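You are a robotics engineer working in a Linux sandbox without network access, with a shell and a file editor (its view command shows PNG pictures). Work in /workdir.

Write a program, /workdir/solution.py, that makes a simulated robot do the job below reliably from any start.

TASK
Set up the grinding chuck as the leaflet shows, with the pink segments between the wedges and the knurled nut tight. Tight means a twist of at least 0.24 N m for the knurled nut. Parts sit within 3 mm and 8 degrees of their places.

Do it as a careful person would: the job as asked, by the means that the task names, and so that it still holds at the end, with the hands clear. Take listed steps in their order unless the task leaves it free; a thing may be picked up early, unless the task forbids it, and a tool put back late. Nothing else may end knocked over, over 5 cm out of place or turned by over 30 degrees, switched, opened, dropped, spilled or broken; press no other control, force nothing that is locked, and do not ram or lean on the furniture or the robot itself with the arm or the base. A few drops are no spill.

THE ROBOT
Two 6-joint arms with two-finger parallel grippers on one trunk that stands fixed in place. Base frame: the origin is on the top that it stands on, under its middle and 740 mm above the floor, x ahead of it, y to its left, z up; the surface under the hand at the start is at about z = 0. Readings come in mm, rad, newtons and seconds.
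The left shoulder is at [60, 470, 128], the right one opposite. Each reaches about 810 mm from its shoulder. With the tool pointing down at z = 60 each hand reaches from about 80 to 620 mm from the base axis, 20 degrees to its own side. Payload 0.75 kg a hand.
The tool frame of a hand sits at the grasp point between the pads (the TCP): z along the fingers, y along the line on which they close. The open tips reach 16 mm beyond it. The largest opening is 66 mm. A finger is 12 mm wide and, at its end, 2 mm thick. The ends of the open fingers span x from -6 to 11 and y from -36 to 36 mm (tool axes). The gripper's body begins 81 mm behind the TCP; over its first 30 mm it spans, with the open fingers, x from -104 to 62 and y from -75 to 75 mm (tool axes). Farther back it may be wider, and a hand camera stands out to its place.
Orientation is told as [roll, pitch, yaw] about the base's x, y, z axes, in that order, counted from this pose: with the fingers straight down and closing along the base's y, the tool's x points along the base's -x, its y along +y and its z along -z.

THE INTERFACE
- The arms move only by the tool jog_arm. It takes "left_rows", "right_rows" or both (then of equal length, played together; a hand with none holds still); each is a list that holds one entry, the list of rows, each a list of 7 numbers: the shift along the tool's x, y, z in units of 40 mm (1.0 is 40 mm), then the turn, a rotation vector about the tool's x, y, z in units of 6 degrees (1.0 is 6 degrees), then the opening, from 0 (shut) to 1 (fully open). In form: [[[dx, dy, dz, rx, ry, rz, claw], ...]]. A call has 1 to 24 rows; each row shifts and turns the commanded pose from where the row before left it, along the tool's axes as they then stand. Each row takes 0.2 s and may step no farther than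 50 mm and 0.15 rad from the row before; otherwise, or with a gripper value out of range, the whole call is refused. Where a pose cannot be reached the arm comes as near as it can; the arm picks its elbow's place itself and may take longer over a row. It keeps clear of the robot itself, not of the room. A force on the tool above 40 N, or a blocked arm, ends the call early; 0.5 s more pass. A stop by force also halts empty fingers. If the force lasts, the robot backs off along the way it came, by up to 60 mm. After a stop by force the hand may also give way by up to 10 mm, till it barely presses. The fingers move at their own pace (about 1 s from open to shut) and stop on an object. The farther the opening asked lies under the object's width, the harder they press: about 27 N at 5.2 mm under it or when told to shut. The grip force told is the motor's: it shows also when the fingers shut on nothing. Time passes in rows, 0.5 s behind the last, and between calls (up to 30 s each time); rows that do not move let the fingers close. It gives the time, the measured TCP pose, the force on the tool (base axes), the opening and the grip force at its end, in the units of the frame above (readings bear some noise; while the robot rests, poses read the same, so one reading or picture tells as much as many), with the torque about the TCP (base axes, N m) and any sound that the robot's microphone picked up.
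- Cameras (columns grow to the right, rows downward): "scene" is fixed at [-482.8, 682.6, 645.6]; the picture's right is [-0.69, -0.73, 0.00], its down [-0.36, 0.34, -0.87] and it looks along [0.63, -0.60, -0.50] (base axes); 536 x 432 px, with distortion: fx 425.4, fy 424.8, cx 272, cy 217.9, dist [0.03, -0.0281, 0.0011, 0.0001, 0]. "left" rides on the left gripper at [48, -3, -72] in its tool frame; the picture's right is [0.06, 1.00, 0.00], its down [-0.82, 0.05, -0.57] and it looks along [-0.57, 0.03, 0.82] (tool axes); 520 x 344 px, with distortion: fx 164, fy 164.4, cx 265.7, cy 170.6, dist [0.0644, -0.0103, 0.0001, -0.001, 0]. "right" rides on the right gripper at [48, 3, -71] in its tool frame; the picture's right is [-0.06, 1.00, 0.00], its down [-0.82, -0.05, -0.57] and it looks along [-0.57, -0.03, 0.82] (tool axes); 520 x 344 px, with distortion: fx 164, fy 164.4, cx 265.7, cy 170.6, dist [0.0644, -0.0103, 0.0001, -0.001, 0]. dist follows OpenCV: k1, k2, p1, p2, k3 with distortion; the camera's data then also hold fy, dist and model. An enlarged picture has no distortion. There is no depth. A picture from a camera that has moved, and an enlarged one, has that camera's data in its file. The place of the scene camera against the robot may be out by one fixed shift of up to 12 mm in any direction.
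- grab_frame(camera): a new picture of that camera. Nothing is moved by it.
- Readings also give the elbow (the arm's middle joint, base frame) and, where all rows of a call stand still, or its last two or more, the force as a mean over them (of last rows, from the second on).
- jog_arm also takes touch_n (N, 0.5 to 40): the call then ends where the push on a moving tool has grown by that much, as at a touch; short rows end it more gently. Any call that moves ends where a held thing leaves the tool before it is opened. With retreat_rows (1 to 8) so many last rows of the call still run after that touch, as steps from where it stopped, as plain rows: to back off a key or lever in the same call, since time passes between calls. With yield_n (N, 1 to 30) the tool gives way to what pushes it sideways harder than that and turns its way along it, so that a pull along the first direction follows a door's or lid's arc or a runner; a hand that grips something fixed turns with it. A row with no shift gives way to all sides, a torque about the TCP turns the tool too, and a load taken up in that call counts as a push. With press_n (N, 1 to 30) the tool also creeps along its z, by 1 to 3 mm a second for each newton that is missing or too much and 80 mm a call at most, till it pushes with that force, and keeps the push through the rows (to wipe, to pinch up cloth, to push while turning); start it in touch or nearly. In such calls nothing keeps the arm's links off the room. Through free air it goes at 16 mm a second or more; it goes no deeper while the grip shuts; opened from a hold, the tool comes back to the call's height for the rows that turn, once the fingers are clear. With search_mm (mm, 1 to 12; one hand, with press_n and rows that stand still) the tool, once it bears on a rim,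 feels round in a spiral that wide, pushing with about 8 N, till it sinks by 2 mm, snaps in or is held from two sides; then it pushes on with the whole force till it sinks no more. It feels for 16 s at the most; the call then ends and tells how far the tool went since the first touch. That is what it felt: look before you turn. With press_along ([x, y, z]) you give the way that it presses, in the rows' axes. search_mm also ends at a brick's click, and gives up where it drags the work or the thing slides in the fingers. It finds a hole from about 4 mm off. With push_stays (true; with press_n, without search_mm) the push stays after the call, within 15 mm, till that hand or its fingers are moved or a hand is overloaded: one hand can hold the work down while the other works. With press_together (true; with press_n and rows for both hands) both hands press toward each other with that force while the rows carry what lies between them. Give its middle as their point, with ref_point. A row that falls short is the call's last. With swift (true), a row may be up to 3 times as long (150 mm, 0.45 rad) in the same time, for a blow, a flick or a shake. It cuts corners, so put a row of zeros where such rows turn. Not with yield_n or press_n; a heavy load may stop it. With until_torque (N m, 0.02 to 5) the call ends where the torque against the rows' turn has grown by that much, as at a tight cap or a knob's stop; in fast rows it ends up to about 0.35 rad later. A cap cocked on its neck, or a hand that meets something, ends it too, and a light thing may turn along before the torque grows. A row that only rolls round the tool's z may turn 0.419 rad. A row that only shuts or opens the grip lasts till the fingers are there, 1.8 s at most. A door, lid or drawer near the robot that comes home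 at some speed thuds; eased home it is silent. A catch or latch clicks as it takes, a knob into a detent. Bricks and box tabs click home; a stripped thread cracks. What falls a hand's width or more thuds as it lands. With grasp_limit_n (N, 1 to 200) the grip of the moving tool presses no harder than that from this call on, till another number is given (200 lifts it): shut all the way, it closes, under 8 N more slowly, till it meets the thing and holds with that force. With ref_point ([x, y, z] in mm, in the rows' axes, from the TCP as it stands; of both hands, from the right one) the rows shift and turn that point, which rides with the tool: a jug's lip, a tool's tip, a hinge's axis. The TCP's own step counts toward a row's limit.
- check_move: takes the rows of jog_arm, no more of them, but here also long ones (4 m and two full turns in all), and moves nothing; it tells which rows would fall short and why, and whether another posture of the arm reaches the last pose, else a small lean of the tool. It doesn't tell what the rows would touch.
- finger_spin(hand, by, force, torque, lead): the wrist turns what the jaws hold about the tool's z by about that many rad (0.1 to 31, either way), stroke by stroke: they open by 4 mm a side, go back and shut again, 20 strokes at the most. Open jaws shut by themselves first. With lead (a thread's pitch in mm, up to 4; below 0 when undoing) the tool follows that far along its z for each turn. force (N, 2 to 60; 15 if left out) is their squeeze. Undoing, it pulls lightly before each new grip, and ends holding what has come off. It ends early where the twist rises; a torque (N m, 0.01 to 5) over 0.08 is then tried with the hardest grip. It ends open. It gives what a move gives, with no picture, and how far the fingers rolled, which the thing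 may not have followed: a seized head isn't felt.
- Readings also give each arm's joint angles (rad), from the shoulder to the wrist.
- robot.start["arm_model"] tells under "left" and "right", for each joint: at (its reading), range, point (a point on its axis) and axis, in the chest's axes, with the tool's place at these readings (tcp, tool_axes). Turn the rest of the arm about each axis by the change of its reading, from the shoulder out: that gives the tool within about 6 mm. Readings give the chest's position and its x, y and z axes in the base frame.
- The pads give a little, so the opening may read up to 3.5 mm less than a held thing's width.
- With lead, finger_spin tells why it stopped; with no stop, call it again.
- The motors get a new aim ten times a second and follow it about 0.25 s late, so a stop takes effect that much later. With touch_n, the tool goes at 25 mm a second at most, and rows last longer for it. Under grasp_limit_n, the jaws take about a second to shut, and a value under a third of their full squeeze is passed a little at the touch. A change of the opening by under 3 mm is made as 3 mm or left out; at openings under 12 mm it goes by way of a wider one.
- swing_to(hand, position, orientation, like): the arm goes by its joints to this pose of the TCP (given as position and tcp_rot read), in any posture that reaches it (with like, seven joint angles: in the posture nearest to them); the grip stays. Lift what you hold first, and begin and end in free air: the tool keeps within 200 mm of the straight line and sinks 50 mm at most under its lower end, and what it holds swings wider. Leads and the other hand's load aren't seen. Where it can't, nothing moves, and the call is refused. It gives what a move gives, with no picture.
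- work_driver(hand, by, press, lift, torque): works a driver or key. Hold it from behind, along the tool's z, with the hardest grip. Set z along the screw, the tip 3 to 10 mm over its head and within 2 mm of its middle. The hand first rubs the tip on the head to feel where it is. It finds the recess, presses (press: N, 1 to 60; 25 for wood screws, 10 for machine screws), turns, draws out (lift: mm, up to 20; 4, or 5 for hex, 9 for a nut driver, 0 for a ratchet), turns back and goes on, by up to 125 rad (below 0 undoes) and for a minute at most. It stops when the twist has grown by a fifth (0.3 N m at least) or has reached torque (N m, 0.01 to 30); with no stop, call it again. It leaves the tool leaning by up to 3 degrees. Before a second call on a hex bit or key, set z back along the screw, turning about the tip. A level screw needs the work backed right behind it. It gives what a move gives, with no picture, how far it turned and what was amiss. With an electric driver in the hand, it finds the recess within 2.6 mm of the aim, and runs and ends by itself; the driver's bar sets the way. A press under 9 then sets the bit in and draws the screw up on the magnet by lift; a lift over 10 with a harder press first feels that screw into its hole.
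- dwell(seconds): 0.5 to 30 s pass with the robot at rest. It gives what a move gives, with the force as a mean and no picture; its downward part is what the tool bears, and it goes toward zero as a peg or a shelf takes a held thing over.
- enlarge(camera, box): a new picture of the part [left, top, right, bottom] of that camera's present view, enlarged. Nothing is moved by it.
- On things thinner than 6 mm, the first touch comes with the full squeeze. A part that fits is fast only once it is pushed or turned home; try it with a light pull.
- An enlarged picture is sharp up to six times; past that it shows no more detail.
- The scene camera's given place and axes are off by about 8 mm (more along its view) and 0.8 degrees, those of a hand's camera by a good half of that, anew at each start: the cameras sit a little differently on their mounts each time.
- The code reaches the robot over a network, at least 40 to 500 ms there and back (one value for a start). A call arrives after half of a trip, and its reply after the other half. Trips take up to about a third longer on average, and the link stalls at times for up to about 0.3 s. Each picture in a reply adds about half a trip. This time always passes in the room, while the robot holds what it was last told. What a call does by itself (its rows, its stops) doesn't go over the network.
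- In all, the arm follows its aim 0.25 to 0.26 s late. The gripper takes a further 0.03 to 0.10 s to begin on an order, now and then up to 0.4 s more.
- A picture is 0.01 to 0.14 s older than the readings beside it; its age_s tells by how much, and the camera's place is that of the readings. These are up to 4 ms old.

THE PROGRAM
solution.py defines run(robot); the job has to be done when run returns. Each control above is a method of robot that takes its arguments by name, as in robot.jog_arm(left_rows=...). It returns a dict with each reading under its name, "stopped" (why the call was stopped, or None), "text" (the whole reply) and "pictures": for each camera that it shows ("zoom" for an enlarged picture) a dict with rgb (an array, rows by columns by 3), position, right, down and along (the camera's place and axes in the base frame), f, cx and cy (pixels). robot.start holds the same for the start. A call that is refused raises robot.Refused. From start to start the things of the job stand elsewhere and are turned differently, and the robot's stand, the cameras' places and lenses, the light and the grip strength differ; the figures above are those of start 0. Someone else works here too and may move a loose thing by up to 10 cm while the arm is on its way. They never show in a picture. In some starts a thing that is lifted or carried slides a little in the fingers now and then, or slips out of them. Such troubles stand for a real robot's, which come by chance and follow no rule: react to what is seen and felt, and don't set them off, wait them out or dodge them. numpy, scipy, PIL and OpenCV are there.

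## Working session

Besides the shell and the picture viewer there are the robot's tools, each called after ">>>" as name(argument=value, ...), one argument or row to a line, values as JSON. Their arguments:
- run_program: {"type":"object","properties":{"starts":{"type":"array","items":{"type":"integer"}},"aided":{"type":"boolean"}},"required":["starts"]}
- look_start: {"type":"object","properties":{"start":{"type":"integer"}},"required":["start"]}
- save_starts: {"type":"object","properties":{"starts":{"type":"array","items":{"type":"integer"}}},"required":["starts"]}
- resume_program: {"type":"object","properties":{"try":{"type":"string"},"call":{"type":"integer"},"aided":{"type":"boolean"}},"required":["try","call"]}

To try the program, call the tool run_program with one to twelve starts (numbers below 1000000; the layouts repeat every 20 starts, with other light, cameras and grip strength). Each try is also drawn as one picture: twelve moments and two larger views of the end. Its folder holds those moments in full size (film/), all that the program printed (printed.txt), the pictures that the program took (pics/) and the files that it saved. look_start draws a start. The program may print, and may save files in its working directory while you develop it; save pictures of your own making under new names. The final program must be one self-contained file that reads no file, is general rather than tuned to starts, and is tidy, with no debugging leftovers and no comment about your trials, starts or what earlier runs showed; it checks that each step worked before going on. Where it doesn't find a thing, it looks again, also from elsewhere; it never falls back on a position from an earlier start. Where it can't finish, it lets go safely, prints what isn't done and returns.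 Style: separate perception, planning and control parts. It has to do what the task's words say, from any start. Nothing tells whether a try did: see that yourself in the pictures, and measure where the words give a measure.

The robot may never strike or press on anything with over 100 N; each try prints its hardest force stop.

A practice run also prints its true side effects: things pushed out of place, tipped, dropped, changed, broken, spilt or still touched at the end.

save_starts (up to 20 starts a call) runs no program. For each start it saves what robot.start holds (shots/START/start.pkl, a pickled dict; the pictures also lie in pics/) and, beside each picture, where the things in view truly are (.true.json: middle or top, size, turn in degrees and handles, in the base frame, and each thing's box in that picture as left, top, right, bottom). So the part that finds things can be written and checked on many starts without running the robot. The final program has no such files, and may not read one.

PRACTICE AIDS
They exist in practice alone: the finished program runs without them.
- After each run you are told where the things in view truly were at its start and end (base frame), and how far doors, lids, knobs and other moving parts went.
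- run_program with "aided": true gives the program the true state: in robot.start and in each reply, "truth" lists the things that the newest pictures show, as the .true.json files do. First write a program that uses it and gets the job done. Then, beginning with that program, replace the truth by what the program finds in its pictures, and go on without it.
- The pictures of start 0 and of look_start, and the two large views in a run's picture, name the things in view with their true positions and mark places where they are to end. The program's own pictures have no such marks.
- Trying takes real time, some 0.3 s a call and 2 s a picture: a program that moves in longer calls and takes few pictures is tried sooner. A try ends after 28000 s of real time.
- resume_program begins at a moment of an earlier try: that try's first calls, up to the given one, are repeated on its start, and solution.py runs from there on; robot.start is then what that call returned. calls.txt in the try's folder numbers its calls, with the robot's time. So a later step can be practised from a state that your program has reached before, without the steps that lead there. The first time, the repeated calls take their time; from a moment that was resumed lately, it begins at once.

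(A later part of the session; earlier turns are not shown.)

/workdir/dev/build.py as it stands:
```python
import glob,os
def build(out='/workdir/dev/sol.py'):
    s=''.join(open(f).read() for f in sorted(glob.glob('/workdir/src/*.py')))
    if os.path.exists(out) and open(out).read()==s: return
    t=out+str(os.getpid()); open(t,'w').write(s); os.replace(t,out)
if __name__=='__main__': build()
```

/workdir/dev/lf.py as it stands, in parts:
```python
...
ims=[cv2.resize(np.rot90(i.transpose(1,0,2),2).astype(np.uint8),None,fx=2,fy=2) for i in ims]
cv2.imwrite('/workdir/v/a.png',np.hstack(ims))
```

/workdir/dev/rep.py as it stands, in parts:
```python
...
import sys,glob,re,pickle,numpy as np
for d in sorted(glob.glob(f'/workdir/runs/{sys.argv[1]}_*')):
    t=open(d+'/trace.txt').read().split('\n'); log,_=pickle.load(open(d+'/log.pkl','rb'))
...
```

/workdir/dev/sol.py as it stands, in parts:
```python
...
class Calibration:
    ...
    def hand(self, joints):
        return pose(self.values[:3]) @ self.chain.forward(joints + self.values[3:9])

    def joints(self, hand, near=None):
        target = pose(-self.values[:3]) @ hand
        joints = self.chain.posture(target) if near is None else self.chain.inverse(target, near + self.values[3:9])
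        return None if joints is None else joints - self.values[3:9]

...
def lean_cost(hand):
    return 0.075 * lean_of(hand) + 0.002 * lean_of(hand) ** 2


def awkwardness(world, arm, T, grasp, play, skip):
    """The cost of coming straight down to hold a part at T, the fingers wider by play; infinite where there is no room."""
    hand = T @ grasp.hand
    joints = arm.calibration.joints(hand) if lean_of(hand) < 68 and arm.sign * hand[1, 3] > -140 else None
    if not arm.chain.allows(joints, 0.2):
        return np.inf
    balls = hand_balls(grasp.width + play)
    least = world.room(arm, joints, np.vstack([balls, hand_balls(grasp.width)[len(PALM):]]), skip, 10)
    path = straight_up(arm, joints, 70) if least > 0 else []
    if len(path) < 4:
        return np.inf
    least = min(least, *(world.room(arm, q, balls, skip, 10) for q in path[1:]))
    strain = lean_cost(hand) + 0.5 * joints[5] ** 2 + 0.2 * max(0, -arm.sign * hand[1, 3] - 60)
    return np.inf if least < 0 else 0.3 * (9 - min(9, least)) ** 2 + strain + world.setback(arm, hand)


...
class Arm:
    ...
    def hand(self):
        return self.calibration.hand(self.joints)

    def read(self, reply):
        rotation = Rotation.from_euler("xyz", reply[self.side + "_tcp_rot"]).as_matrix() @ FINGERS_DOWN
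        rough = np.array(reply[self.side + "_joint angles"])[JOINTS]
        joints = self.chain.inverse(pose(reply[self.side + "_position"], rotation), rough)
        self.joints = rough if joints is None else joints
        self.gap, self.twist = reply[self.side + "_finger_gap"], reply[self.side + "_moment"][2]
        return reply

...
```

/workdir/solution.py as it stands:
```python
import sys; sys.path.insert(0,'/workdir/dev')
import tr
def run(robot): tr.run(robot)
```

```bash
cd /workdir; cat src/e_kin.py; cat dev/u6.py; ls runs | sed 's/_.*//' | uniq -c | tr '\n' ' '; du -sh runs; df -h /workdir | tail -1
```

```text
# ---------------------------------------------------------------- kinematics and calibration

JOINTS = [0, 1, 3, 4, 5, 6]


class Chain:
    """An arm's kinematics as its motors read them."""

    def __init__(self, start, side):
        model, chest = start["arm_model"][side], np.round(start["chest position"])
        self.rest, self.limits = np.array(model["at"])[JOINTS], np.array(model["range"])[JOINTS]
        self.pivots, self.axes = np.array(model["point"])[JOINTS] + chest, unit(np.array(model["axis"])[JOINTS])
        self.mirror = np.sign(self.axes[0, 2])
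        self.tool = pose(model["tcp"] + chest, squared(np.array(model["tool_axes"]).T))

    def links(self, joints):
        R, p, pivots, axes = np.eye(3), np.zeros(3), [], []
        for pivot, axis, angle in zip(self.pivots, self.axes, joints - self.rest):
            pivots.append(R @ pivot + p)
            axes.append(R @ axis)
            R = R @ turn(axis * angle)
            p = pivots[-1] - R @ pivot
        return pose(p, R) @ self.tool, np.array(pivots), np.array(axes)

    def forward(self, joints):
        return self.links(joints)[0]

    def jacobian(self, joints):
        T, pivots, axes = self.links(joints)
        return T, np.vstack([np.cross(axes, T[:3, 3] - pivots).T, axes.T])

    def inverse(self, target, joints):
        """Joint angles for a tool pose, found from a posture near it; None if there are none."""
        for _ in range(40):
            T, J = self.jacobian(joints)
            error = untwist(inv(T) @ target).reshape(2, 3) @ T[:3, :3].T
            step = np.linalg.lstsq(J, error.ravel(), rcond=None)[0]
            joints = joints + step * min(1, 0.4 / max(np.abs(step).max(), 1e-9))
            if np.abs(step).max() < 1e-5:
                return joints
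        return None

    def allows(self, joints, margin=0.08):
        return joints is not None and (joints > self.limits[:, 0] + margin).all() and (joints < self.limits[:, 1] - margin).all()

    def posture(self, target):
        """Elbow-up joint angles for a tool pose, with the wrist roll inside its range."""
        wrist = apply(target, np.array([0, 0, -200.0])) - self.pivots[1]
        upper, fore = (complex(np.hypot(*d[:2]) * np.sign(d[0]), d[2]) for d in np.diff(self.pivots[[1, 2, 4]], axis=0))
        span = complex(np.hypot(*wrist[:2]), wrist[2])
        rise = np.arccos(np.clip((abs(upper) ** 2 + abs(span) ** 2 - abs(fore) ** 2) / (2 * abs(upper * span)), -1, 1))
        elbow = abs(upper) * np.exp(1j * (np.angle(span) + rise))
        lean, bend = self.rest[1:3] + np.angle([upper / elbow, fore / upper * elbow / (span - elbow)])
        guess = np.array([self.mirror * np.arctan2(wrist[1], wrist[0]), lean, bend, 0, np.pi - lean - bend, 0])
        offset = inv(self.forward(guess)) @ target
        guess[5] = self.mirror * np.arctan2(offset[1, 0], offset[0, 0])
        joints = self.inverse(target, guess)
        if joints is not None:
            joints[5] = (joints[5] + np.pi) % (2 * np.pi) - np.pi
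        return joints


class Calibration:
    """Where an arm's hand and camera truly are: a shifted base, joint offsets and a shifted camera."""

    SIGMA = np.r_[[2.0] * 3, 0.015, 0.01, 0.008, 0.045, 0.03, 0.045, [6.0] * 3, [0.012] * 3]

    def __init__(self, chain, nominal_mount):
        self.chain, self.nominal_mount, self.values = chain, nominal_mount, np.zeros(15)
        self.chuck_sights, self.finger_sights = [], []

    @property
    def mount(self):
        return self.nominal_mount @ twist(self.values[9:])

    def hand(self, joints):
        return pose(self.values[:3]) @ self.chain.forward(joints + self.values[3:9])

    def joints(self, hand, near=None):
        target = pose(-self.values[:3]) @ hand
        joints = self.chain.posture(target) if near is None else self.chain.inverse(target, near + self.values[3:9])
        return None if joints is None else joints - self.values[3:9]

    @staticmethod
    def sight(shot, found, floor):
        """A fit as the camera saw it, with a matrix that turns a pose error into standard deviations."""
        covariance = np.linalg.inv(found.information + doubt(*[50] * 6)) + np.linalg.inv(floor)
        return shot.joints, inv(shot.camera) @ found.pose, np.linalg.cholesky(np.linalg.inv(covariance)).T

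    def misses(self, chuck):
        mount = self.mount
        return ([scale @ untwist(inv(self.hand(joints) @ mount @ seen) @ chuck) for joints, seen, scale in self.chuck_sights]
                + [scale @ untwist(inv(mount @ seen)) for _, seen, scale in self.finger_sights])


def adjust(calibrations, chuck):
    """Make the arms' calibrations and the chuck's place on the table agree with all sights; gives that place."""
    def residuals(x):
        rows = []
        for calibration, values in zip(calibrations, x[3:].reshape(len(calibrations), -1)):
            calibration.values = values
            rows += calibration.misses(yawed(x[2], [x[0], x[1], 0]))
        return np.array(rows)

    x = np.concatenate([chuck[:2, 3], [yaw_of(chuck)], *(c.values for c in calibrations)])
    sigma = np.concatenate([[100, 100, 30], *[Calibration.SIGMA] * len(calibrations)])
    for _ in range(4):
        now = residuals(x)
        J = np.array([residuals(x + step) - now for step in np.diag(1e-5 * sigma)]) / 1e-5
        weights = np.ones((len(now), 1))
        for _ in range(8):
            A = (J * weights).reshape(len(x), -1)
            step = np.linalg.solve(A @ J.reshape(len(x), -1).T + np.eye(len(x)), -A @ now.ravel() - np.r_[0, 0, 0, (x / sigma)[3:]])
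            weights = 1 / (1 + ((now + np.tensordot(step, J, 1)) ** 2).sum(1, keepdims=True) / 25)
        x = x + step * sigma
        if np.abs(step).max() < 0.1:
            break
    residuals(x)
    return yawed(x[2], [x[0], x[1], 0])
from load import *
# planning on the true layouts
for s in map(int,sys.argv[1:]):
    class R: start=pickle.load(open(f'/workdir/shots/{s}/start.pkl','rb'))
    arms=[Arm(R,x) for x in('right','left')]; w=World(); T=lay.truth(s); P=lambda t:yawed(t['yaw'],[*t['centre'][:2],0])
    w.furnish(yawed(s*7,[165,-50*(s in(8,10)),0]),([P(t)@yawed(90)@pose([-96.5,0,0]) for t in T if t['name']=='leaflet']+[pose([275,0,0])])[0])
    w.parts=[Part(SH[t['name']],P(t)) for t in T if t['name'] in SH]; out=[]; t0=time.time(); tr=0
    for a in arms: a.joints=a.calibration.joints(hand_down([175,a.sign*330,250],-a.sign*90))
    for kind in KINDS:
        for _ in range(9):
            if not w.loose(kind): break
            try:
                p=plan_transfer(w,arms,kind); a=p.arm; a.gap=p.grasp.width+14; t1=time.time()
                H=p.start@p.grasp.hand; r1=plan_route(w,a,raised(H,max(45,100-H[2,3]))); w.parts.remove(p.part); a.gap=p.grasp.width
                a.joints=a.calibration.joints(raised(H,25)); r2=plan_route(w,a,raised(p.goal@p.grasp.hand,kind.entry+9),apply(inv(p.grasp.hand),kind.solid.points[::4])); tr+=time.time()-t1
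            except Trouble as e: out.append(f'FAIL {e} {[(q.pose[:2,3],yaw_of(q.pose)) for q in w.loose(kind)]} {p.seat} {lean_of(p.grasp.hand)}'); break
            w.parts.append(Part(kind,p.goal,p.seat)); a.joints=a.calibration.joints(raised(p.goal@p.grasp.hand,50))
            top=max(a.calibration.hand(q)[2,3] for q in r2)-p.grasp.hand[2,3]
            out.append(f"{kind.name.split()[1][:2]}{p.cost:.0f}"+(f"/t{lean_of(p.grasp.hand):.0f}" if lean_of(p.grasp.hand)>1 else '')+('' if p.seat is not None else 'STAGE')+('E' if p.grasp.cost>13.9 else '')+f"h{top:.0f}")
    print(s,' '.join(out),round(time.time()-t0,1),round(tr,1))
      1 002       1 003       2 004       1 005       2 006       1 007       1 008       2 009      10 010       6 011       1 012       1 013       1 014       1 015       1 016       4 017       1 018       1 019       8 020       3 021       1 022      10 023      10 024       1 025       3 026       4 027       5 028       1 029       1 030       1 031       6 032       1 033       1 034      10 035       1 036       1 037      10 038      10 039 8.4G	runs
/dev/vda        252G   11G   71G  13% /
```

```bash
cd /workdir; rm -rf runs/*/pics; cat > dev/fe.py <<'E'
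import pickle,glob,numpy as np
rows=[]
for d in sorted(glob.glob('/workdir/runs/03[789]_*')):
    try: log,_=pickle.load(open(d+'/log.pkl','rb'))
    except Exception as e: continue
    for n,k,r in log:
        if n=='jog_arm' and isinstance(r,dict):
            for s in('left','right'):
                if s+'_rows' in k: rows.append((r[s+'_joint angles'][3],np.linalg.norm(r[s+'_contact_force']),'force on the tool' in (r['stopped'] or '')))
a=np.array(rows); print(len(a))
for lo in np.arange(0.4,1.6,0.1):
    m=(a[:,0]>=lo)&(a[:,0]<lo+.1)
    if m.any(): print(round(lo,1),m.sum(),np.percentile(a[m,1],[50,90,100]).round(1),a[m,2].sum())
E
timeout 500 python3 dev/fe.py
```

```text
9532
0.4 2 [29.6 30.3 30.5] 0.0
0.5 8 [13.4 22.8 29.5] 1.0
0.6 26 [26.1 37.  38.7] 1.0
0.7 89 [17.  31.3 35.9] 0.0
0.8 148 [12.2 28.1 33.6] 0.0
0.9 368 [11.6 26.8 32.2] 0.0
1.0 590 [ 9.3 25.8 31.2] 0.0
1.1 264 [ 9.1 22.7 29. ] 0.0
1.2 643 [ 8.6 21.9 26.9] 0.0
1.3 2062 [ 6.6 16.4 33. ] 0.0
1.4 385 [ 7.8 18.1 21.6] 0.0
1.5 538 [ 8.7 18.5 22.3] 0.0
1.6 936 [ 6.6 14.8 20.8] 0.0
```

```bash
cd /workdir; cp dev/sol.py dev/sol_before_elbow.py; (cd dev; OMP_NUM_THREADS=1 timeout 280 python3 u6.py $(seq 0 19) > /tmp/u6_before.txt); python3 - <<'E'
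p='src/f_plan.py'
s=open(p).read()
a="    strain = lean_cost(hand) + 0.5 * joints[5] ** 2 + 0.2 * max(0, -arm.sign * hand[1, 3] - 60)\n"
b="    strain = lean_cost(hand) + 0.5 * joints[5] ** 2 + 0.2 * max(0, -arm.sign * hand[1, 3] - 60) + 50 * max(0, 0.9 - joints[2])\n"
assert a in s
open(p,'w').write(s.replace(a,b))
E
python3 dev/build.py; (cd dev; OMP_NUM_THREADS=1 timeout 280 python3 u6.py $(seq 0 19) > /tmp/u6_after.txt); for f in before after; do sed 's/h[0-9]\+//g' /tmp/u6_$f.txt | cut -c1-200; echo; done
```

```text
0 we3 we3 we2 we1 we1 we6/t24 se0 se2 se2 se0 se1 se2/t12 cl2 wa4 nu0 6.4 4.0
1 we0 we2 we2 we1 we8/t12 we10/t24STAGE we3/t12 se1 se2 se2 se1 se23/t12 se15/t35STAGE se0 cl2 wa14/t12 nu1 8.0 4.4
2 we4 we3 we2 we1 we1 we5/t12 se1 se2 se2 se1 se1 se6/t12 cl2 wa5 nu0 6.5 3.6
3 we0 we1 we2 we1 we1 we1 se3 se3 se2 se1 se1 se20/t12STAGEE se0 cl2 wa13/t12 nu0 8.4 4.5
4 we1 we2 we3 we3 we5/t12 we0 se1 se3 se2 se1 se1 se15/t35STAGE se1 cl2 wa4 nu0 7.4 4.4
5 we4 we3 we2 we1 we0 we5/t12 se0 se1 se1 se1 se0 se1 cl2 nu0 5.9 3.9
6 we1 we3 we2 we1 we0 we27/t35STAGEE we1 se3 se3 se1 se1 se0 se0 cl2 wa16/t24 nu6 10.4 6.3
7 we2 we3 we4 we2 we2 we17/t12 se2 se3 se1 se1 se3/t12 cl2 wa4 nu0 6.6 3.5
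8 we0 we4 we2 we3/t12 we3/t12 we5/t12 se3 se2 se2 se8 se13/t12 se21/t35 cl2 wa14/t24 nu0 8.0 3.9
9 we1 we3 we3 we3 we2 we6/t12 se3 se2 se2 se3 se3/t12 se6/t12 cl2 wa13/t12 nu0 7.5 4.2
10 we1 we1 we2 we1 we1 we1 se4/t12 se2 se3 se4 se12/t12 se13/t12 cl2 wa5 nu0 6.9 3.7
11 we1 we3 we2 we3/t12 we4 we3/t12 se1 se3 se2 se1 se7/t24 se16/t12 cl2 wa4 nu0 7.0 3.8
12 we3 we2 we3 we1 we1 we11/t12 se2 se3 se2 se1 se1 se6/t12 cl2 wa4 nu0 6.3 3.6
13 we1 we2 we2 we1 we1 we6/t24 se1 se3 se1 se2 se8/t24 se0 cl2 wa5 nu1 6.2 4.1
14 we1 we3 we2 we1 we0 we8 se0 se3 se3 se2 se5/t12 se9/t24STAGE se3 cl2 wa5 nu0 8.0 4.0
15 we0 we3 we2 we1 we0 we3/t12 se3 se3 se1 se1 se0 se6/t24 cl2 wa15/t24 nu0 6.3 3.7
16 we0 we3 we1 we2 we0 we1 se0 se3 se2 se1 se0 se1 cl2 wa5 nu0 5.9 3.6
17 we3/t12 we3 we1 we2 we0 we19/t35 se3 se3 se2 se1 se3/t12 se6/t24 cl2 wa5 nu0 6.9 4.2
18 we1 we3 we2 we1 we1 we3/t12 se1 se2 se2 se0 se1 se0 cl2 wa5 nu0 6.8 4.1
19 we0 we3 we2 we1 we3/t12 we3/t12 se4 se2 se2 se1 se1 se6/t24 cl2 wa4 nu0 7.3 4.0

0 we3 we3 we2 we1 we1 we6/t24 se0 se2 se2 se0 se1 se2/t12 cl2 wa4 nu0 6.8 4.1
1 we0 we2 we2 we1 we8/t12 we10/t24STAGE we3/t12 se1 se2 se2 se1 se24/t12E se15/t35STAGE se1 cl2 wa14/t12 nu1 8.0 4.3
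2 we4 we3 we2 we1 we1 we5/t12 se1 se2 se2 se1 se1 se6/t12 cl2 wa5 nu0 6.4 3.6
3 we0 we1 we2 we1 we1 we1 se3 se3 se2 se1 se1 se20/t12STAGEE se0 cl2 wa13/t12 nu0 8.3 4.5
4 we1 we2 we3 we3 we5/t12 we0 se1 se3 se2 se1 se1 se15/t35STAGE se1 cl2 wa4 nu0 7.2 4.3
5 we4 we3 we2 we1 we0 we5/t12 se0 se1 se1 se1 se0 se1 cl2 nu0 5.6 3.8
6 we1 we3 we2 we1 we0 we27/t35STAGEE we1 se3 se3 se1 se1 se0 se0 cl2 wa16/t24 nu6 9.8 6.1
7 we2 we3 we4 we2 we2 we17/t12 se2 se3 se1 se1 se3/t12 cl2 wa4 nu0 6.6 3.5
8 we0 we4 we2 we3/t12 we3/t12 we5/t12 se3 se2 se2 se8 se13/t12 se28/t35 cl2 wa14/t24 nu0 8.3 3.9
9 we1 we3 we3 we3 we2 we6/t12 se3 se2 se2 se3 se4/t12 se6/t12 cl2 wa13/t12 nu0 8.2 4.6
10 we1 we1 we2 we1 we1 we1 se4/t12 se2 se3 se4 se16/t24 se16/t24 cl2 wa5 nu0 8.1 4.1
11 we1 we3 we2 we3/t12 we4 we3/t12 se1 se3 se2 se1 se7/t24 se16/t12 cl2 wa4 nu0 7.8 4.2
12 we3 we2 we3 we1 we1 we11/t12 se2 se3 se2 se1 se1 se6/t12 cl2 wa4 nu0 7.1 3.9
13 we1 we2 we2 we1 we1 we6/t24 se1 se3 se1 se2 se8/t24 se0 cl2 wa5 nu1 7.1 4.7
14 we1 we3 we2 we1 we0 we8 se0 se3 se3 se2 se6/t12 se7/t24 cl2 wa5 nu0 8.2 4.5
15 we0 we3 we2 we1 we0 we3/t12 se3 se3 se1 se1 se0 se6/t24 cl2 wa15/t24 nu0 7.6 4.4
16 we0 we3 we1 we2 we0 we1 se0 se3 se2 se1 se0 se1 cl2 wa5 nu0 7.0 4.2
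17 we3/t12 we3 we1 we2 we0 we19/t35 se3 se3 se2 se1 se3/t12 se6/t24 cl2 wa5 nu0 8.2 4.9
18 we1 we3 we2 we1 we1 we3/t12 se1 se2 se2 se0 se1 se0 cl2 wa5 nu0 7.4 4.4
19 we0 we3 we2 we1 we3/t12 we3/t12 se4 se2 se2 se1 se1 se6/t24 cl2 wa4 nu0 7.8 4.2
```

```bash
cd /workdir; cp dev/sol.py solution.py; python3 -c "import ast;ast.parse(open('solution.py').read())"; python3 -m pyflakes solution.py 2>&1 | head; head -40 solution.py
```

```text
python3.13: No module named pyflakes
"""Set up the grinding chuck: six wedges, six segments, star clamp, washer and knurled nut.

Lengths are in mm and poses are 4x4 matrices in the base frame unless a name says otherwise.
The arms read their pose badly, so each one is first calibrated against the chuck with its own
camera. Every grasp and insertion is then aimed from a close picture and checked afterwards.
"""
import contextlib
import itertools
import re

import cv2
import numpy as np
from scipy.ndimage import gaussian_filter1d
from scipy.spatial import ConvexHull
from scipy.spatial.transform import Rotation


class Trouble(Exception):
    """A step did not work out as planned."""


class Blocked(Trouble):
    """The robot does not let an arm get to a pose."""


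# ------------------------------------------------------------------------------------ geometry

FINGERS_DOWN = np.diag([-1.0, 1.0, -1.0])
UP = np.array([0.0, 0.0, 1.0])
NO_TRIANGLES = np.zeros((0, 3, 3))


def pose(position=(0, 0, 0), rotation=np.eye(3)):
    T = np.eye(4)
    T[:3, :3], T[:3, 3] = rotation, position
    return T


def turn(vector):
    return cv2.Rodrigues(np.asarray(vector, float))[0]
```

>>> run_program(
  starts=[300,301,302,303,304,305,306,307,308,309],
)

```text
start 300: the program ran to its end; ended at 1220 s after 777 calls; force stops 0; side effects: none; picture: runs/040_start300/film.png
truly, at the start (base frame, mm): steel wedge middle [3.0, -108.0, 11.0], turned 8.0 degrees; grinding segment middle [169.0, 212.0, 32.0], turned -5.0 degrees; steel wedge middle [0.0, -244.0, 11.0], turned 33.0 degrees; grinding segment middle [171.0, 145.0, 32.0], turned 30.0 degrees; steel wedge middle [62.0, -207.0, 11.0], turned 2.0 degrees; grinding segment middle [14.0, 334.0, 32.0], turned -24.0 degrees; steel wedge middle [138.0, -119.0, 11.0], turned -20.0 degrees; grinding segment middle [75.0, 155.0, 32.0], turned 63.0 degrees; steel wedge middle [12.0, -163.0, 11.0], turned 6.0 degrees; grinding segment middle [6.0, 172.0, 32.0], turned -8.0 degrees; steel wedge middle [52.0, -283.0, 11.0], turned -43.0 degrees; grinding segment middle [75.0, 259.0, 32.0], turned 155.0 degrees; star clamp middle [279.0, 314.0, 8.0], turned -19.0 degrees; thick washer middle [210.0, -120.0, 4.0], turned 77.0 degrees; knurled nut middle [201.0, -247.0, 8.0], turned -118.0 degrees
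truly, at the end (base frame, mm): steel wedge middle [217.0, 30.0, 25.0], turned 30.0 degrees; grinding segment middle [194.0, 52.0, 46.0], turned 60.0 degrees; steel wedge middle [165.0, 60.0, 25.0], turned 90.0 degrees; grinding segment middle [194.0, -53.0, 46.0], turned -60.0 degrees; steel wedge middle [165.0, -59.0, 25.0], turned -90.0 degrees; grinding segment middle [136.0, 52.0, 46.0], turned 120.0 degrees; steel wedge middle [217.0, -30.0, 25.0], turned -30.0 degrees; grinding segment middle [224.0, 1.0, 46.0], turned 0.0 degrees; steel wedge middle [113.0, 30.0, 25.0], turned 150.0 degrees; grinding segment middle [135.0, -52.0, 46.0], turned -120.0 degrees; steel wedge middle [113.0, -30.0, 25.0], turned -149.0 degrees; grinding segment middle [105.0, 0.0, 46.0], turned -180.0 degrees; star clamp middle [164.0, -1.0, 44.0], turned -90.0 degrees; knurled nut middle [165.0, 0.0, 67.0], turned -20.0 degrees; leaflet middle [375.0, -31.0, 133.0], turned -92.0 degrees; chuck body middle [165.0, 0.0, 34.0], turned -90.0 degrees
Trying again: the left arm stopped in row 5 (left hand): the held thing left the tool.

start 301: the program ran to its end; ended at 1053 s after 754 calls; force stops 0; side effects: none; picture: runs/040_start301/film.png
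truly, at the start (base frame, mm): steel wedge middle [25.0, -90.0, 11.0], turned 26.0 degrees; grinding segment middle [160.0, 134.0, 32.0], turned 19.0 degrees; steel wedge middle [187.0, -215.0, 11.0], turned -12.0 degrees; grinding segment middle [45.0, 116.0, 32.0], turned 2.0 degrees; steel wedge middle [45.0, -332.0, 11.0], turned 36.0 degrees; grinding segment middle [33.0, 320.0, 32.0], turned -68.0 degrees; steel wedge middle [192.0, -164.0, 11.0], turned 142.0 degrees; grinding segment middle [105.0, 179.0, 32.0], turned -23.0 degrees; steel wedge middle [196.0, -271.0, 11.0], turned 13.0 degrees; grinding segment middle [43.0, 262.0, 32.0], turned 115.0 degrees; steel wedge middle [204.0, -338.0, 11.0], turned 19.0 degrees; grinding segment middle [110.0, 344.0, 32.0], turned -117.0 degrees; star clamp middle [247.0, 347.0, 8.0], turned -14.0 degrees; thick washer middle [256.0, -141.0, 4.0], turned 59.0 degrees; knurled nut middle [292.0, -280.0, 8.0], turned -110.0 degrees; leaflet middle [392.0, 1.0, 133.0], turned -91.0 degrees
truly, at the end (base frame, mm): steel wedge middle [217.0, 30.0, 25.0], turned 30.0 degrees; grinding segment middle [136.0, 51.0, 46.0], turned 120.0 degrees; steel wedge middle [165.0, 60.0, 25.0], turned 90.0 degrees; grinding segment middle [194.0, 51.0, 46.0], turned 60.0 degrees; steel wedge middle [217.0, -30.0, 25.0], turned -30.0 degrees; grinding segment middle [194.0, -52.0, 46.0], turned -60.0 degrees; steel wedge middle [113.0, 30.0, 25.0], turned 150.0 degrees; grinding segment middle [135.0, -50.0, 46.0], turned -120.0 degrees; steel wedge middle [165.0, -60.0, 25.0], turned -90.0 degrees; grinding segment middle [105.0, 0.0, 46.0], turned 180.0 degrees; steel wedge middle [113.0, -30.0, 25.0], turned -150.0 degrees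; grinding segment middle [225.0, -1.0, 46.0], turned -1.0 degrees; star clamp middle [165.0, 0.0, 44.0], turned -90.0 degrees; knurled nut middle [165.0, 0.0, 67.0], turned -39.0 degrees; punch case middle [25.0, -695.0, 9.0], turned -2.0 degrees; chuck body middle [165.0, 0.0, 34.0], turned -90.0 degrees

start 302: the program ran to its end; ended at 912 s after 734 calls; force stops 0; side effects: none; picture: runs/040_start302/film.png
truly, at the start (base frame, mm): steel wedge middle [31.0, -162.0, 11.0], turned -7.0 degrees; grinding segment middle [27.0, 138.0, 32.0], turned 28.0 degrees; steel wedge middle [82.0, -206.0, 11.0], turned -16.0 degrees; grinding segment middle [23.0, 206.0, 32.0], turned -9.0 degrees; steel wedge middle [86.0, -261.0, 11.0], turned 3.0 degrees; grinding segment middle [48.0, 339.0, 32.0], turned -15.0 degrees; steel wedge middle [203.0, -129.0, 11.0], turned -22.0 degrees; grinding segment middle [215.0, 147.0, 32.0], turned -35.0 degrees; steel wedge middle [130.0, -230.0, 11.0], turned -33.0 degrees; grinding segment middle [161.0, 191.0, 32.0], turned -20.0 degrees; steel wedge middle [112.0, -318.0, 11.0], turned -27.0 degrees; grinding segment middle [139.0, 259.0, 32.0], turned -82.0 degrees; star clamp middle [257.0, 308.0, 8.0], turned 161.0 degrees; thick washer middle [139.0, -129.0, 4.0], turned -36.0 degrees; knurled nut middle [213.0, -241.0, 8.0], turned -69.0 degrees; leaflet middle [376.0, -49.0, 133.0], turned -87.0 degrees
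truly, at the end (base frame, mm): steel wedge middle [217.0, -30.0, 25.0], turned -30.0 degrees; grinding segment middle [194.0, -50.0, 46.0], turned -60.0 degrees; steel wedge middle [165.0, 60.0, 25.0], turned 91.0 degrees; grinding segment middle [136.0, 52.0, 46.0], turned 120.0 degrees; steel wedge middle [113.0, -30.0, 25.0], turned -150.0 degrees; grinding segment middle [225.0, 1.0, 46.0], turned 0.0 degrees; steel wedge middle [165.0, -60.0, 25.0], turned -90.0 degrees; grinding segment middle [135.0, -51.0, 46.0], turned -120.0 degrees; steel wedge middle [217.0, 30.0, 25.0], turned 29.0 degrees; grinding segment middle [195.0, 52.0, 46.0], turned 60.0 degrees; steel wedge middle [113.0, 30.0, 25.0], turned 150.0 degrees; grinding segment middle [105.0, 1.0, 46.0], turned 180.0 degrees; star clamp middle [166.0, 0.0, 44.0], turned 90.0 degrees; knurled nut middle [165.0, 0.0, 67.0], turned 30.0 degrees; leaflet middle [376.0, -49.0, 133.0], turned -87.0 degrees; punch case middle [25.0, -695.0, 9.0], turned -2.0 degrees

start 303: the program ran to its end; ended at 1190 s after 779 calls; force stops 0; side effects: none; picture: runs/040_start303/film.png
truly, at the start (base frame, mm): steel wedge middle [55.0, -144.0, 11.0], turned -160.0 degrees; grinding segment middle [170.0, 174.0, 32.0], turned 32.0 degrees; steel wedge middle [75.0, -236.0, 11.0], turned 115.0 degrees; grinding segment middle [9.0, 208.0, 32.0], turned 23.0 degrees; steel wedge middle [21.0, -283.0, 11.0], turned 5.0 degrees; grinding segment middle [134.0, 349.0, 32.0], turned -32.0 degrees; steel wedge middle [139.0, -169.0, 11.0], turned 35.0 degrees; grinding segment middle [18.0, 104.0, 32.0], turned -41.0 degrees; steel wedge middle [198.0, -276.0, 11.0], turned -1.0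 degrees; grinding segment middle [104.0, 181.0, 32.0], turned -8.0 degrees; steel wedge middle [200.0, -325.0, 11.0], turned 2.0 degrees; grinding segment middle [-11.0, 282.0, 32.0], turned -20.0 degrees; star clamp middle [309.0, 345.0, 8.0], turned 99.0 degrees; thick washer middle [-12.0, -88.0, 4.0], turned 11.0 degrees; knurled nut middle [222.0, -189.0, 8.0], turned -87.0 degrees
truly, at the end (base frame, mm): steel wedge middle [113.0, -30.0, 25.0], turned -149.0 degrees; grinding segment middle [135.0, 52.0, 46.0], turned 120.0 degrees; steel wedge middle [113.0, 30.0, 25.0], turned 150.0 degrees; grinding segment middle [194.0, 50.0, 46.0], turned 60.0 degrees; steel wedge middle [164.0, -60.0, 25.0], turned -90.0 degrees; grinding segment middle [225.0, -1.0, 46.0], turned -1.0 degrees; steel wedge middle [217.0, 29.0, 25.0], turned 30.0 degrees; grinding segment middle [105.0, 0.0, 46.0], turned 179.0 degrees; steel wedge middle [165.0, 60.0, 25.0], turned 90.0 degrees; grinding segment middle [194.0, -53.0, 46.0], turned -61.0 degrees; steel wedge middle [216.0, -31.0, 25.0], turned -31.0 degrees; grinding segment middle [135.0, -53.0, 46.0], turned -120.0 degrees; star clamp middle [165.0, 0.0, 44.0], turned 29.0 degrees; knurled nut middle [165.0, 0.0, 67.0], turned 8.0 degrees; leaflet middle [372.0, 2.0, 133.0], turned -90.0 degrees; punch case middle [25.0, -695.0, 9.0], turned -2.0 degrees

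start 304: the program ran to its end; ended at 1027 s after 745 calls; force stops 0; side effects: none; picture: runs/040_start304/film.png
truly, at the start (base frame, mm): steel wedge middle [165.0, -215.0, 11.0], turned 0.0 degrees; grinding segment middle [41.0, 147.0, 32.0], turned 115.0 degrees; steel wedge middle [63.0, -181.0, 11.0], turned -2.0 degrees; grinding segment middle [11.0, 257.0, 32.0], turned -3.0 degrees; steel wedge middle [-1.0, -192.0, 11.0], turned 35.0 degrees; grinding segment middle [67.0, 331.0, 10.0], turned 135.0 degrees; steel wedge middle [226.0, -190.0, 11.0], turned -21.0 degrees; grinding segment middle [164.0, 218.0, 32.0], turned -26.0 degrees; steel wedge middle [124.0, -231.0, 11.0], turned -20.0 degrees; grinding segment middle [77.0, 242.0, 32.0], turned -35.0 degrees; steel wedge middle [31.0, -291.0, 11.0], turned -129.0 degrees; grinding segment middle [138.0, 305.0, 32.0], turned -9.0 degrees; star clamp middle [245.0, 376.0, 8.0], turned -103.0 degrees; thick washer middle [133.0, 143.0, 4.0], turned 27.0 degrees; knurled nut middle [226.0, -276.0, 8.0], turned -2.0 degrees
truly, at the end (base frame, mm): steel wedge middle [113.0, 30.0, 25.0], turned 151.0 degrees; grinding segment middle [106.0, 0.0, 46.0], turned -180.0 degrees; steel wedge middle [165.0, -59.0, 25.0], turned -90.0 degrees; grinding segment middle [136.0, -52.0, 46.0], turned -120.0 degrees; steel wedge middle [165.0, 59.0, 25.0], turned 90.0 degrees; grinding segment middle [225.0, 0.0, 46.0], turned 0.0 degrees; steel wedge middle [217.0, -30.0, 25.0], turned -30.0 degrees; grinding segment middle [195.0, 52.0, 46.0], turned 60.0 degrees; steel wedge middle [217.0, 30.0, 25.0], turned 30.0 degrees; grinding segment middle [195.0, -52.0, 46.0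], turned -60.0 degrees; steel wedge middle [113.0, -30.0, 25.0], turned -149.0 degrees; grinding segment middle [135.0, 51.0, 46.0], turned 120.0 degrees; star clamp middle [166.0, 0.0, 44.0], turned -150.0 degrees; knurled nut middle [165.0, 0.0, 67.0], turned 16.0 degrees; leaflet middle [363.0, -74.0, 133.0], turned -90.0 degrees; chuck body middle [165.0, 0.0, 34.0], turned -90.0 degrees

start 305: the program ran to its end; ended at 925 s after 692 calls; force stops 0; side effects: none; picture: runs/040_start305/film.png
truly, at the start (base frame, mm): steel wedge middle [39.0, -145.0, 11.0], turned -11.0 degrees; grinding segment middle [-3.0, 112.0, 32.0], turned 26.0 degrees; steel wedge middle [61.0, -210.0, 11.0], turned 19.0 degrees; grinding segment middle [167.0, 268.0, 32.0], turned 11.0 degrees; steel wedge middle [-23.0, -192.0, 11.0], turned -2.0 degrees; grinding segment middle [-3.0, 227.0, 32.0], turned -20.0 degrees; steel wedge middle [154.0, -112.0, 11.0], turned -15.0 degrees; grinding segment middle [81.0, 122.0, 32.0], turned -46.0 degrees; steel wedge middle [122.0, -222.0, 11.0], turned -14.0 degrees; grinding segment middle [76.0, 237.0, 32.0], turned -84.0 degrees; steel wedge middle [152.0, -341.0, 11.0], turned -6.0 degrees; grinding segment middle [17.0, 292.0, 32.0], turned -157.0 degrees; star clamp middle [295.0, 320.0, 8.0], turned 116.0 degrees; thick washer middle [11.0, -253.0, 4.0], turned 117.0 degrees; knurled nut middle [213.0, -241.0, 8.0], turned -71.0 degrees; leaflet middle [378.0, -114.0, 133.0], turned -87.0 degrees
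truly, at the end (base frame, mm): steel wedge middle [113.0, 30.0, 25.0], turned 150.0 degrees; grinding segment middle [195.0, -52.0, 46.0], turned -60.0 degrees; steel wedge middle [217.0, 30.0, 25.0], turned 30.0 degrees; grinding segment middle [195.0, 52.0, 46.0], turned 60.0 degrees; steel wedge middle [165.0, -60.0, 25.0], turned -90.0 degrees; grinding segment middle [135.0, 51.0, 46.0], turned 120.0 degrees; steel wedge middle [165.0, 60.0, 25.0], turned 90.0 degrees; grinding segment middle [225.0, -1.0, 46.0], turned 0.0 degrees; steel wedge middle [113.0, -31.0, 25.0], turned -150.0 degrees; grinding segment middle [135.0, -52.0, 46.0], turned -119.0 degrees; steel wedge middle [217.0, -30.0, 25.0], turned -30.0 degrees; grinding segment middle [106.0, -1.0, 46.0], turned 180.0 degrees; star clamp middle [165.0, -1.0, 44.0], turned 30.0 degrees; knurled nut middle [165.0, 0.0, 67.0], turned 33.0 degrees; leaflet middle [378.0, -114.0, 133.0], turned -87.0 degrees; punch case middle [25.0, -695.0, 9.0], turned -2.0 degrees

start 306: the program ran to its end; ended at 967 s after 775 calls; force stops 0; side effects: none; picture: runs/040_start306/film.png
truly, at the start (base frame, mm): steel wedge middle [27.0, -79.0, 11.0], turned 97.0 degrees; grinding segment middle [32.0, 132.0, 32.0], turned 20.0 degrees; steel wedge middle [6.0, -164.0, 11.0], turned 62.0 degrees; grinding segment middle [30.0, 243.0, 32.0], turned -19.0 degrees; steel wedge middle [-8.0, -291.0, 11.0], turned 32.0 degrees; grinding segment middle [2.0, 308.0, 32.0], turned 18.0 degrees; steel wedge middle [74.0, -144.0, 11.0], turned 20.0 degrees; grinding segment middle [91.0, 127.0, 32.0], turned -22.0 degrees; steel wedge middle [141.0, -231.0, 11.0], turned 121.0 degrees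; grinding segment middle [150.0, 137.0, 32.0], turned -25.0 degrees; steel wedge middle [131.0, -287.0, 11.0], turned 3.0 degrees; grinding segment middle [74.0, 201.0, 32.0], turned -4.0 degrees; star clamp middle [200.0, 263.0, 8.0], turned 72.0 degrees; thick washer middle [370.0, -266.0, 4.0], turned -14.0 degrees; knurled nut middle [243.0, -222.0, 8.0], turned -105.0 degrees
truly, at the end (base frame, mm): steel wedge middle [217.0, 30.0, 25.0], turned 30.0 degrees; grinding segment middle [195.0, -52.0, 46.0], turned -60.0 degrees; steel wedge middle [113.0, 30.0, 25.0], turned 149.0 degrees; grinding segment middle [136.0, 52.0, 46.0], turned 120.0 degrees; steel wedge middle [165.0, -59.0, 25.0], turned -90.0 degrees; grinding segment middle [225.0, 0.0, 46.0], turned 0.0 degrees; steel wedge middle [216.0, -30.0, 25.0], turned -30.0 degrees; grinding segment middle [195.0, 52.0, 46.0], turned 60.0 degrees; steel wedge middle [113.0, -30.0, 25.0], turned -150.0 degrees; grinding segment middle [106.0, 0.0, 46.0], turned -180.0 degrees; steel wedge middle [165.0, 60.0, 25.0], turned 91.0 degrees; grinding segment middle [136.0, -52.0, 46.0], turned -120.0 degrees; star clamp middle [166.0, 1.0, 44.0], turned 30.0 degrees; knurled nut middle [165.0, 0.0, 67.0], turned -8.0 degrees; leaflet middle [391.0, 17.0, 133.0], turned -91.0 degrees; chuck body middle [165.0, 0.0, 34.0], turned -90.0 degrees
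Trying again: the steel wedge is not where it was.

start 307: the program ran to its end; ended at 975 s after 742 calls; force stops 0; side effects: none; picture: runs/040_start307/film.png
truly, at the start (base frame, mm): steel wedge middle [41.0, -89.0, 11.0], turned 85.0 degrees; grinding segment middle [20.0, 120.0, 32.0], turned -12.0 degrees; steel wedge middle [80.0, -159.0, 11.0], turned 17.0 degrees; grinding segment middle [148.0, 140.0, 32.0], turned 1.0 degrees; steel wedge middle [48.0, -288.0, 11.0], turned -14.0 degrees; grinding segment middle [22.0, 289.0, 32.0], turned 21.0 degrees; steel wedge middle [157.0, -167.0, 11.0], turned 46.0 degrees; grinding segment middle [96.0, 131.0, 32.0], turned -16.0 degrees; steel wedge middle [89.0, -228.0, 11.0], turned -11.0 degrees; grinding segment middle [212.0, 184.0, 32.0], turned -32.0 degrees; steel wedge middle [222.0, -223.0, 11.0], turned -45.0 degrees; grinding segment middle [4.0, 226.0, 32.0], turned -10.0 degrees; star clamp middle [224.0, 327.0, 8.0], turned 45.0 degrees; thick washer middle [-9.0, -227.0, 4.0], turned 22.0 degrees; knurled nut middle [187.0, -281.0, 8.0], turned 141.0 degrees; leaflet middle [371.0, -43.0, 133.0], turned -91.0 degrees
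truly, at the end (base frame, mm): steel wedge middle [217.0, -30.0, 25.0], turned -30.0 degrees; grinding segment middle [224.0, -1.0, 46.0], turned 0.0 degrees; steel wedge middle [165.0, 59.0, 25.0], turned 90.0 degrees; grinding segment middle [195.0, -52.0, 46.0], turned -60.0 degrees; steel wedge middle [165.0, -60.0, 25.0], turned -90.0 degrees; grinding segment middle [195.0, 51.0, 46.0], turned 60.0 degrees; steel wedge middle [113.0, 30.0, 25.0], turned 151.0 degrees; grinding segment middle [134.0, -52.0, 46.0], turned -120.0 degrees; steel wedge middle [113.0, -30.0, 25.0], turned -150.0 degrees; grinding segment middle [105.0, -1.0, 46.0], turned -180.0 degrees; steel wedge middle [216.0, 30.0, 25.0], turned 30.0 degrees; grinding segment middle [135.0, 52.0, 46.0], turned 120.0 degrees; star clamp middle [165.0, 0.0, 44.0], turned -30.0 degrees; knurled nut middle [165.0, 0.0, 67.0], turned -104.0 degrees; leaflet middle [371.0, -43.0, 133.0], turned -91.0 degrees; chuck body middle [165.0, 0.0, 34.0], turned -90.0 degrees

start 308: the program ran to its end; ended at 961 s after 767 calls; force stops 0; side effects: none; picture: runs/040_start308/film.png
truly, at the start (base frame, mm): steel wedge middle [38.0, -181.0, 11.0], turned 157.0 degrees; grinding segment middle [-10.0, 97.0, 32.0], turned -165.0 degrees; steel wedge middle [71.0, -249.0, 11.0], turned -9.0 degrees; grinding segment middle [146.0, 113.0, 32.0], turned -4.0 degrees; steel wedge middle [189.0, -350.0, 11.0], turned -17.0 degrees; grinding segment middle [36.0, 171.0, 32.0], turned 21.0 degrees; steel wedge middle [95.0, -178.0, 11.0], turned -15.0 degrees; grinding segment middle [64.0, 95.0, 32.0], turned -36.0 degrees; steel wedge middle [236.0, -181.0, 11.0], turned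 -14.0 degrees; grinding segment middle [191.0, 85.0, 32.0], turned 7.0 degrees; steel wedge middle [65.0, -315.0, 11.0], turned 26.0 degrees; grinding segment middle [136.0, 233.0, 32.0], turned 0.0 degrees; star clamp middle [228.0, 302.0, 8.0], turned -95.0 degrees; thick washer middle [129.0, -338.0, 4.0], turned -64.0 degrees; knurled nut middle [184.0, -247.0, 8.0], turned -73.0 degrees; leaflet middle [372.0, -67.0, 133.0], turned -88.0 degrees
truly, at the end (base frame, mm): steel wedge middle [113.0, -20.0, 25.0], turned 150.0 degrees; grinding segment middle [225.0, -51.0, 46.0], turned 0.0 degrees; steel wedge middle [113.0, -80.0, 25.0], turned -149.0 degrees; grinding segment middle [196.0, -102.0, 46.0], turned -60.0 degrees; steel wedge middle [165.0, -110.0, 25.0], turned -90.0 degrees; grinding segment middle [195.0, 1.0, 46.0], turned 60.0 degrees; steel wedge middle [165.0, 9.0, 25.0], turned 90.0 degrees; grinding segment middle [105.0, -50.0, 46.0], turned -180.0 degrees; steel wedge middle [217.0, -21.0, 25.0], turned 30.0 degrees; grinding segment middle [135.0, -102.0, 46.0], turned -120.0 degrees; steel wedge middle [217.0, -80.0, 25.0], turned -30.0 degrees; grinding segment middle [134.0, 1.0, 46.0], turned 120.0 degrees; star clamp middle [165.0, -49.0, 44.0], turned -150.0 degrees; knurled nut middle [165.0, -50.0, 67.0], turned 41.0 degrees; leaflet middle [372.0, -67.0, 133.0], turned -88.0 degrees; chuck body middle [165.0, -50.0, 34.0], turned -90.0 degrees
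Trying again: the thick washer is not where it was.

start 309: the program ran to its end; ended at 1259 s after 825 calls; force stops 0; side effects: none; picture: runs/040_start309/film.png
truly, at the start (base frame, mm): steel wedge middle [60.0, -152.0, 11.0], turned 92.0 degrees; grinding segment middle [4.0, 124.0, 32.0], turned 27.0 degrees; steel wedge middle [22.0, -202.0, 11.0], turned 6.0 degrees; grinding segment middle [18.0, 222.0, 32.0], turned 8.0 degrees; steel wedge middle [174.0, -337.0, 11.0], turned -3.0 degrees; grinding segment middle [21.0, 325.0, 32.0], turned -1.0 degrees; steel wedge middle [138.0, -156.0, 11.0], turned -48.0 degrees; grinding segment middle [61.0, 124.0, 32.0], turned -37.0 degrees; steel wedge middle [115.0, -208.0, 11.0], turned 14.0 degrees; grinding segment middle [174.0, 120.0, 32.0], turned -3.0 degrees; steel wedge middle [178.0, -242.0, 11.0], turned -43.0 degrees; grinding segment middle [148.0, 332.0, 32.0], turned -24.0 degrees; star clamp middle [274.0, 323.0, 8.0], turned -31.0 degrees; thick washer middle [-12.0, -88.0, 4.0], turned -165.0 degrees; knurled nut middle [217.0, -132.0, 8.0], turned -125.0 degrees; leaflet middle [372.0, -10.0, 133.0], turned -92.0 degrees
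truly, at the end (base frame, mm): steel wedge middle [113.0, 30.0, 25.0], turned 149.0 degrees; grinding segment middle [105.0, 0.0, 46.0], turned -179.0 degrees; steel wedge middle [113.0, -30.0, 25.0], turned -150.0 degrees; grinding segment middle [136.0, 51.0, 46.0], turned 120.0 degrees; steel wedge middle [165.0, 59.0, 25.0], turned 90.0 degrees; grinding segment middle [195.0, -52.0, 46.0], turned -60.0 degrees; steel wedge middle [217.0, -30.0, 25.0], turned -30.0 degrees; grinding segment middle [135.0, -51.0, 46.0], turned -120.0 degrees; steel wedge middle [217.0, 30.0, 25.0], turned 30.0 degrees; grinding segment middle [195.0, 51.0, 46.0], turned 60.0 degrees; steel wedge middle [165.0, -60.0, 25.0], turned -90.0 degrees; grinding segment middle [225.0, 1.0, 46.0], turned 0.0 degrees; star clamp middle [165.0, 1.0, 44.0], turned -90.0 degrees; thick washer middle [166.0, 0.0, 56.0], turned 17.0 degrees; knurled nut middle [165.0, 0.0, 67.0], turned -44.0 degrees; leaflet middle [372.0, -10.0, 133.0], turned -92.0 degrees
Trying again: the steel wedge is not where it was.
Trying again: the thick washer is not where it was.
```

View /workdir/runs/040_start300/film.png

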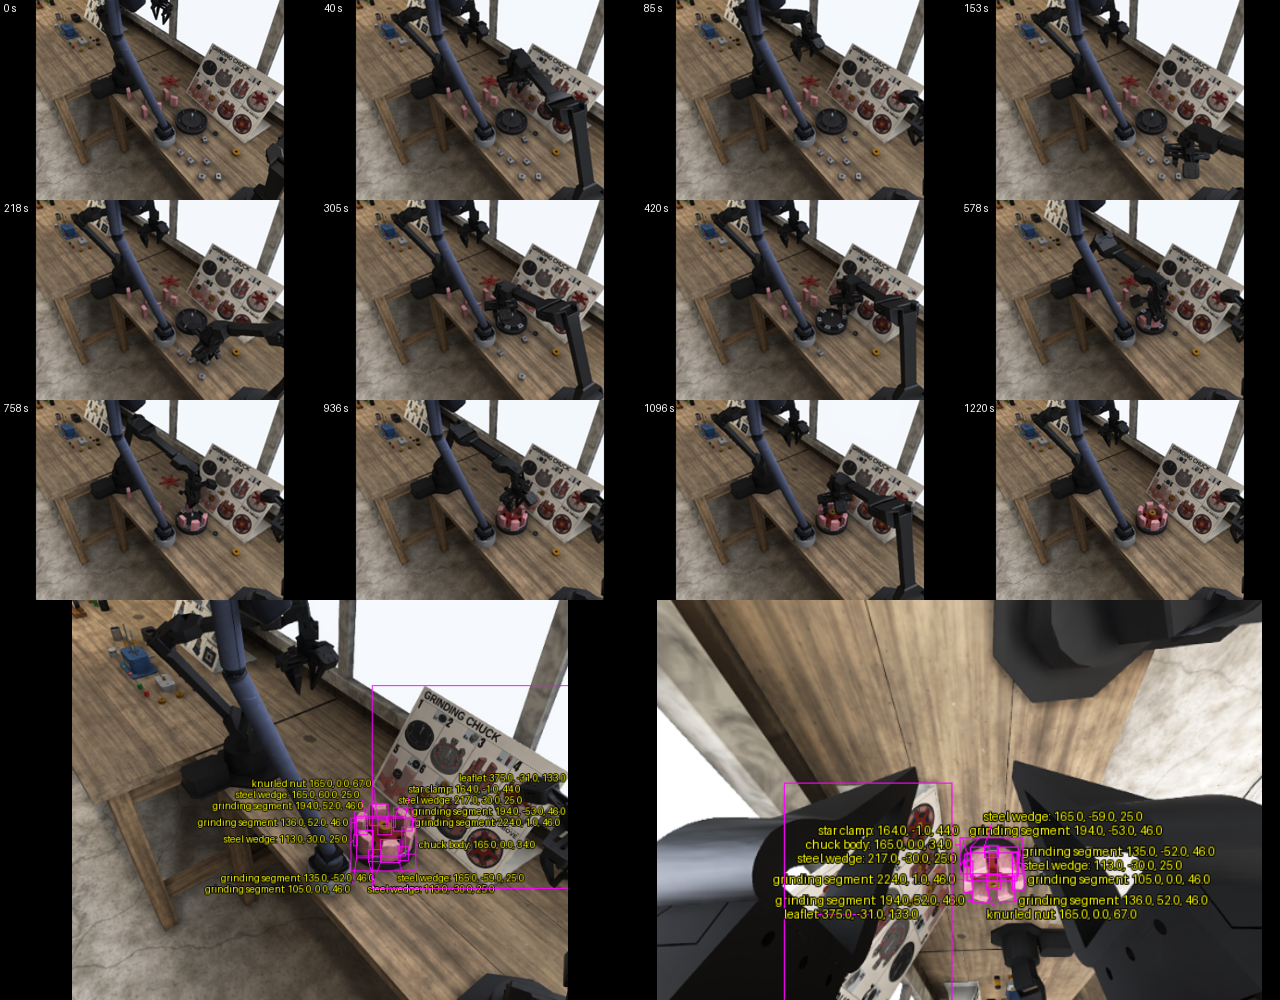

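```bash
cd /workdir; for d in runs/040_*; do ls $d/pics | tail -2 | tr '\n' ' '; echo; done; ls runs/040_start300 runs/040_start300/film; tail -25 runs/040_start300/calls.txt
```

```text
831_zoom.json 831_zoom.png 
807_zoom.json 807_zoom.png 
784_zoom.json 784_zoom.png 
833_zoom.json 833_zoom.png 
798_zoom.json 798_zoom.png 
742_zoom.json 742_zoom.png 
826_zoom.json 826_zoom.png 
794_zoom.json 794_zoom.png 
819_zoom.json 819_zoom.png 
881_zoom.json 881_zoom.png 
runs/040_start300:
calls.txt
film
film.png
pics
printed.txt
solution.py

runs/040_start300/film:
00_0s.png
01_40s.png
02_85s.png
03_153s.png
04_218s.png
05_305s.png
06_420s.png
07_578s.png
08_758s.png
09_936s.png
10_1096s.png
11_1220s.png
753 1179.8 s jog_arm
754 1180.9 s jog_arm
755 1181.9 s jog_arm
756 1183.0 s jog_arm
757 1184.0 s jog_arm
758 1185.7 s jog_arm
759 1186.7 s jog_arm
760 1187.8 s jog_arm
761 1188.9 s jog_arm
762 1190.1 s jog_arm
763 1191.2 s jog_arm
764 1192.4 s jog_arm
765 1193.4 s jog_arm
766 1194.5 s jog_arm
767 1195.6 s jog_arm
768 1196.7 s jog_arm
769 1197.8 s jog_arm
770 1199.5 s jog_arm
771 1201.8 s jog_arm
772 1202.9 s swing_to
773 1208.6 s jog_arm
774 1209.0 s enlarge
775 1215.7 s jog_arm
776 1217.2 s jog_arm
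777 1219.5 s jog_arm
```

```bash
cd /workdir; cat > dev/last.py <<'E'
import cv2,glob,sys,numpy as np
ims=[]
for d in sorted(glob.glob(f'/workdir/runs/{sys.argv[1]}_*')):
    f=sorted(glob.glob(d+'/pics/*_zoom.png'),key=lambda p:int(p.split('/')[-1].split('_')[0]))[-1]
    im=cv2.imread(f); h,w=im.shape[:2]; im=cv2.resize(im[:,w//8:w-w//8],(360,320),interpolation=cv2.INTER_AREA); cv2.putText(im,d[-3:],(5,22),0,.8,(0,0,255),2); ims.append(im)
ims+=[ims[0]*0]*(-len(ims)%4)
cv2.imwrite('/workdir/v/a.png',np.vstack([np.hstack(ims[i:i+4]) for i in range(0,len(ims),4)]))
E
python3 dev/last.py 040; cp solution.py dev/final_v3.py
```

```text
(no output)
```

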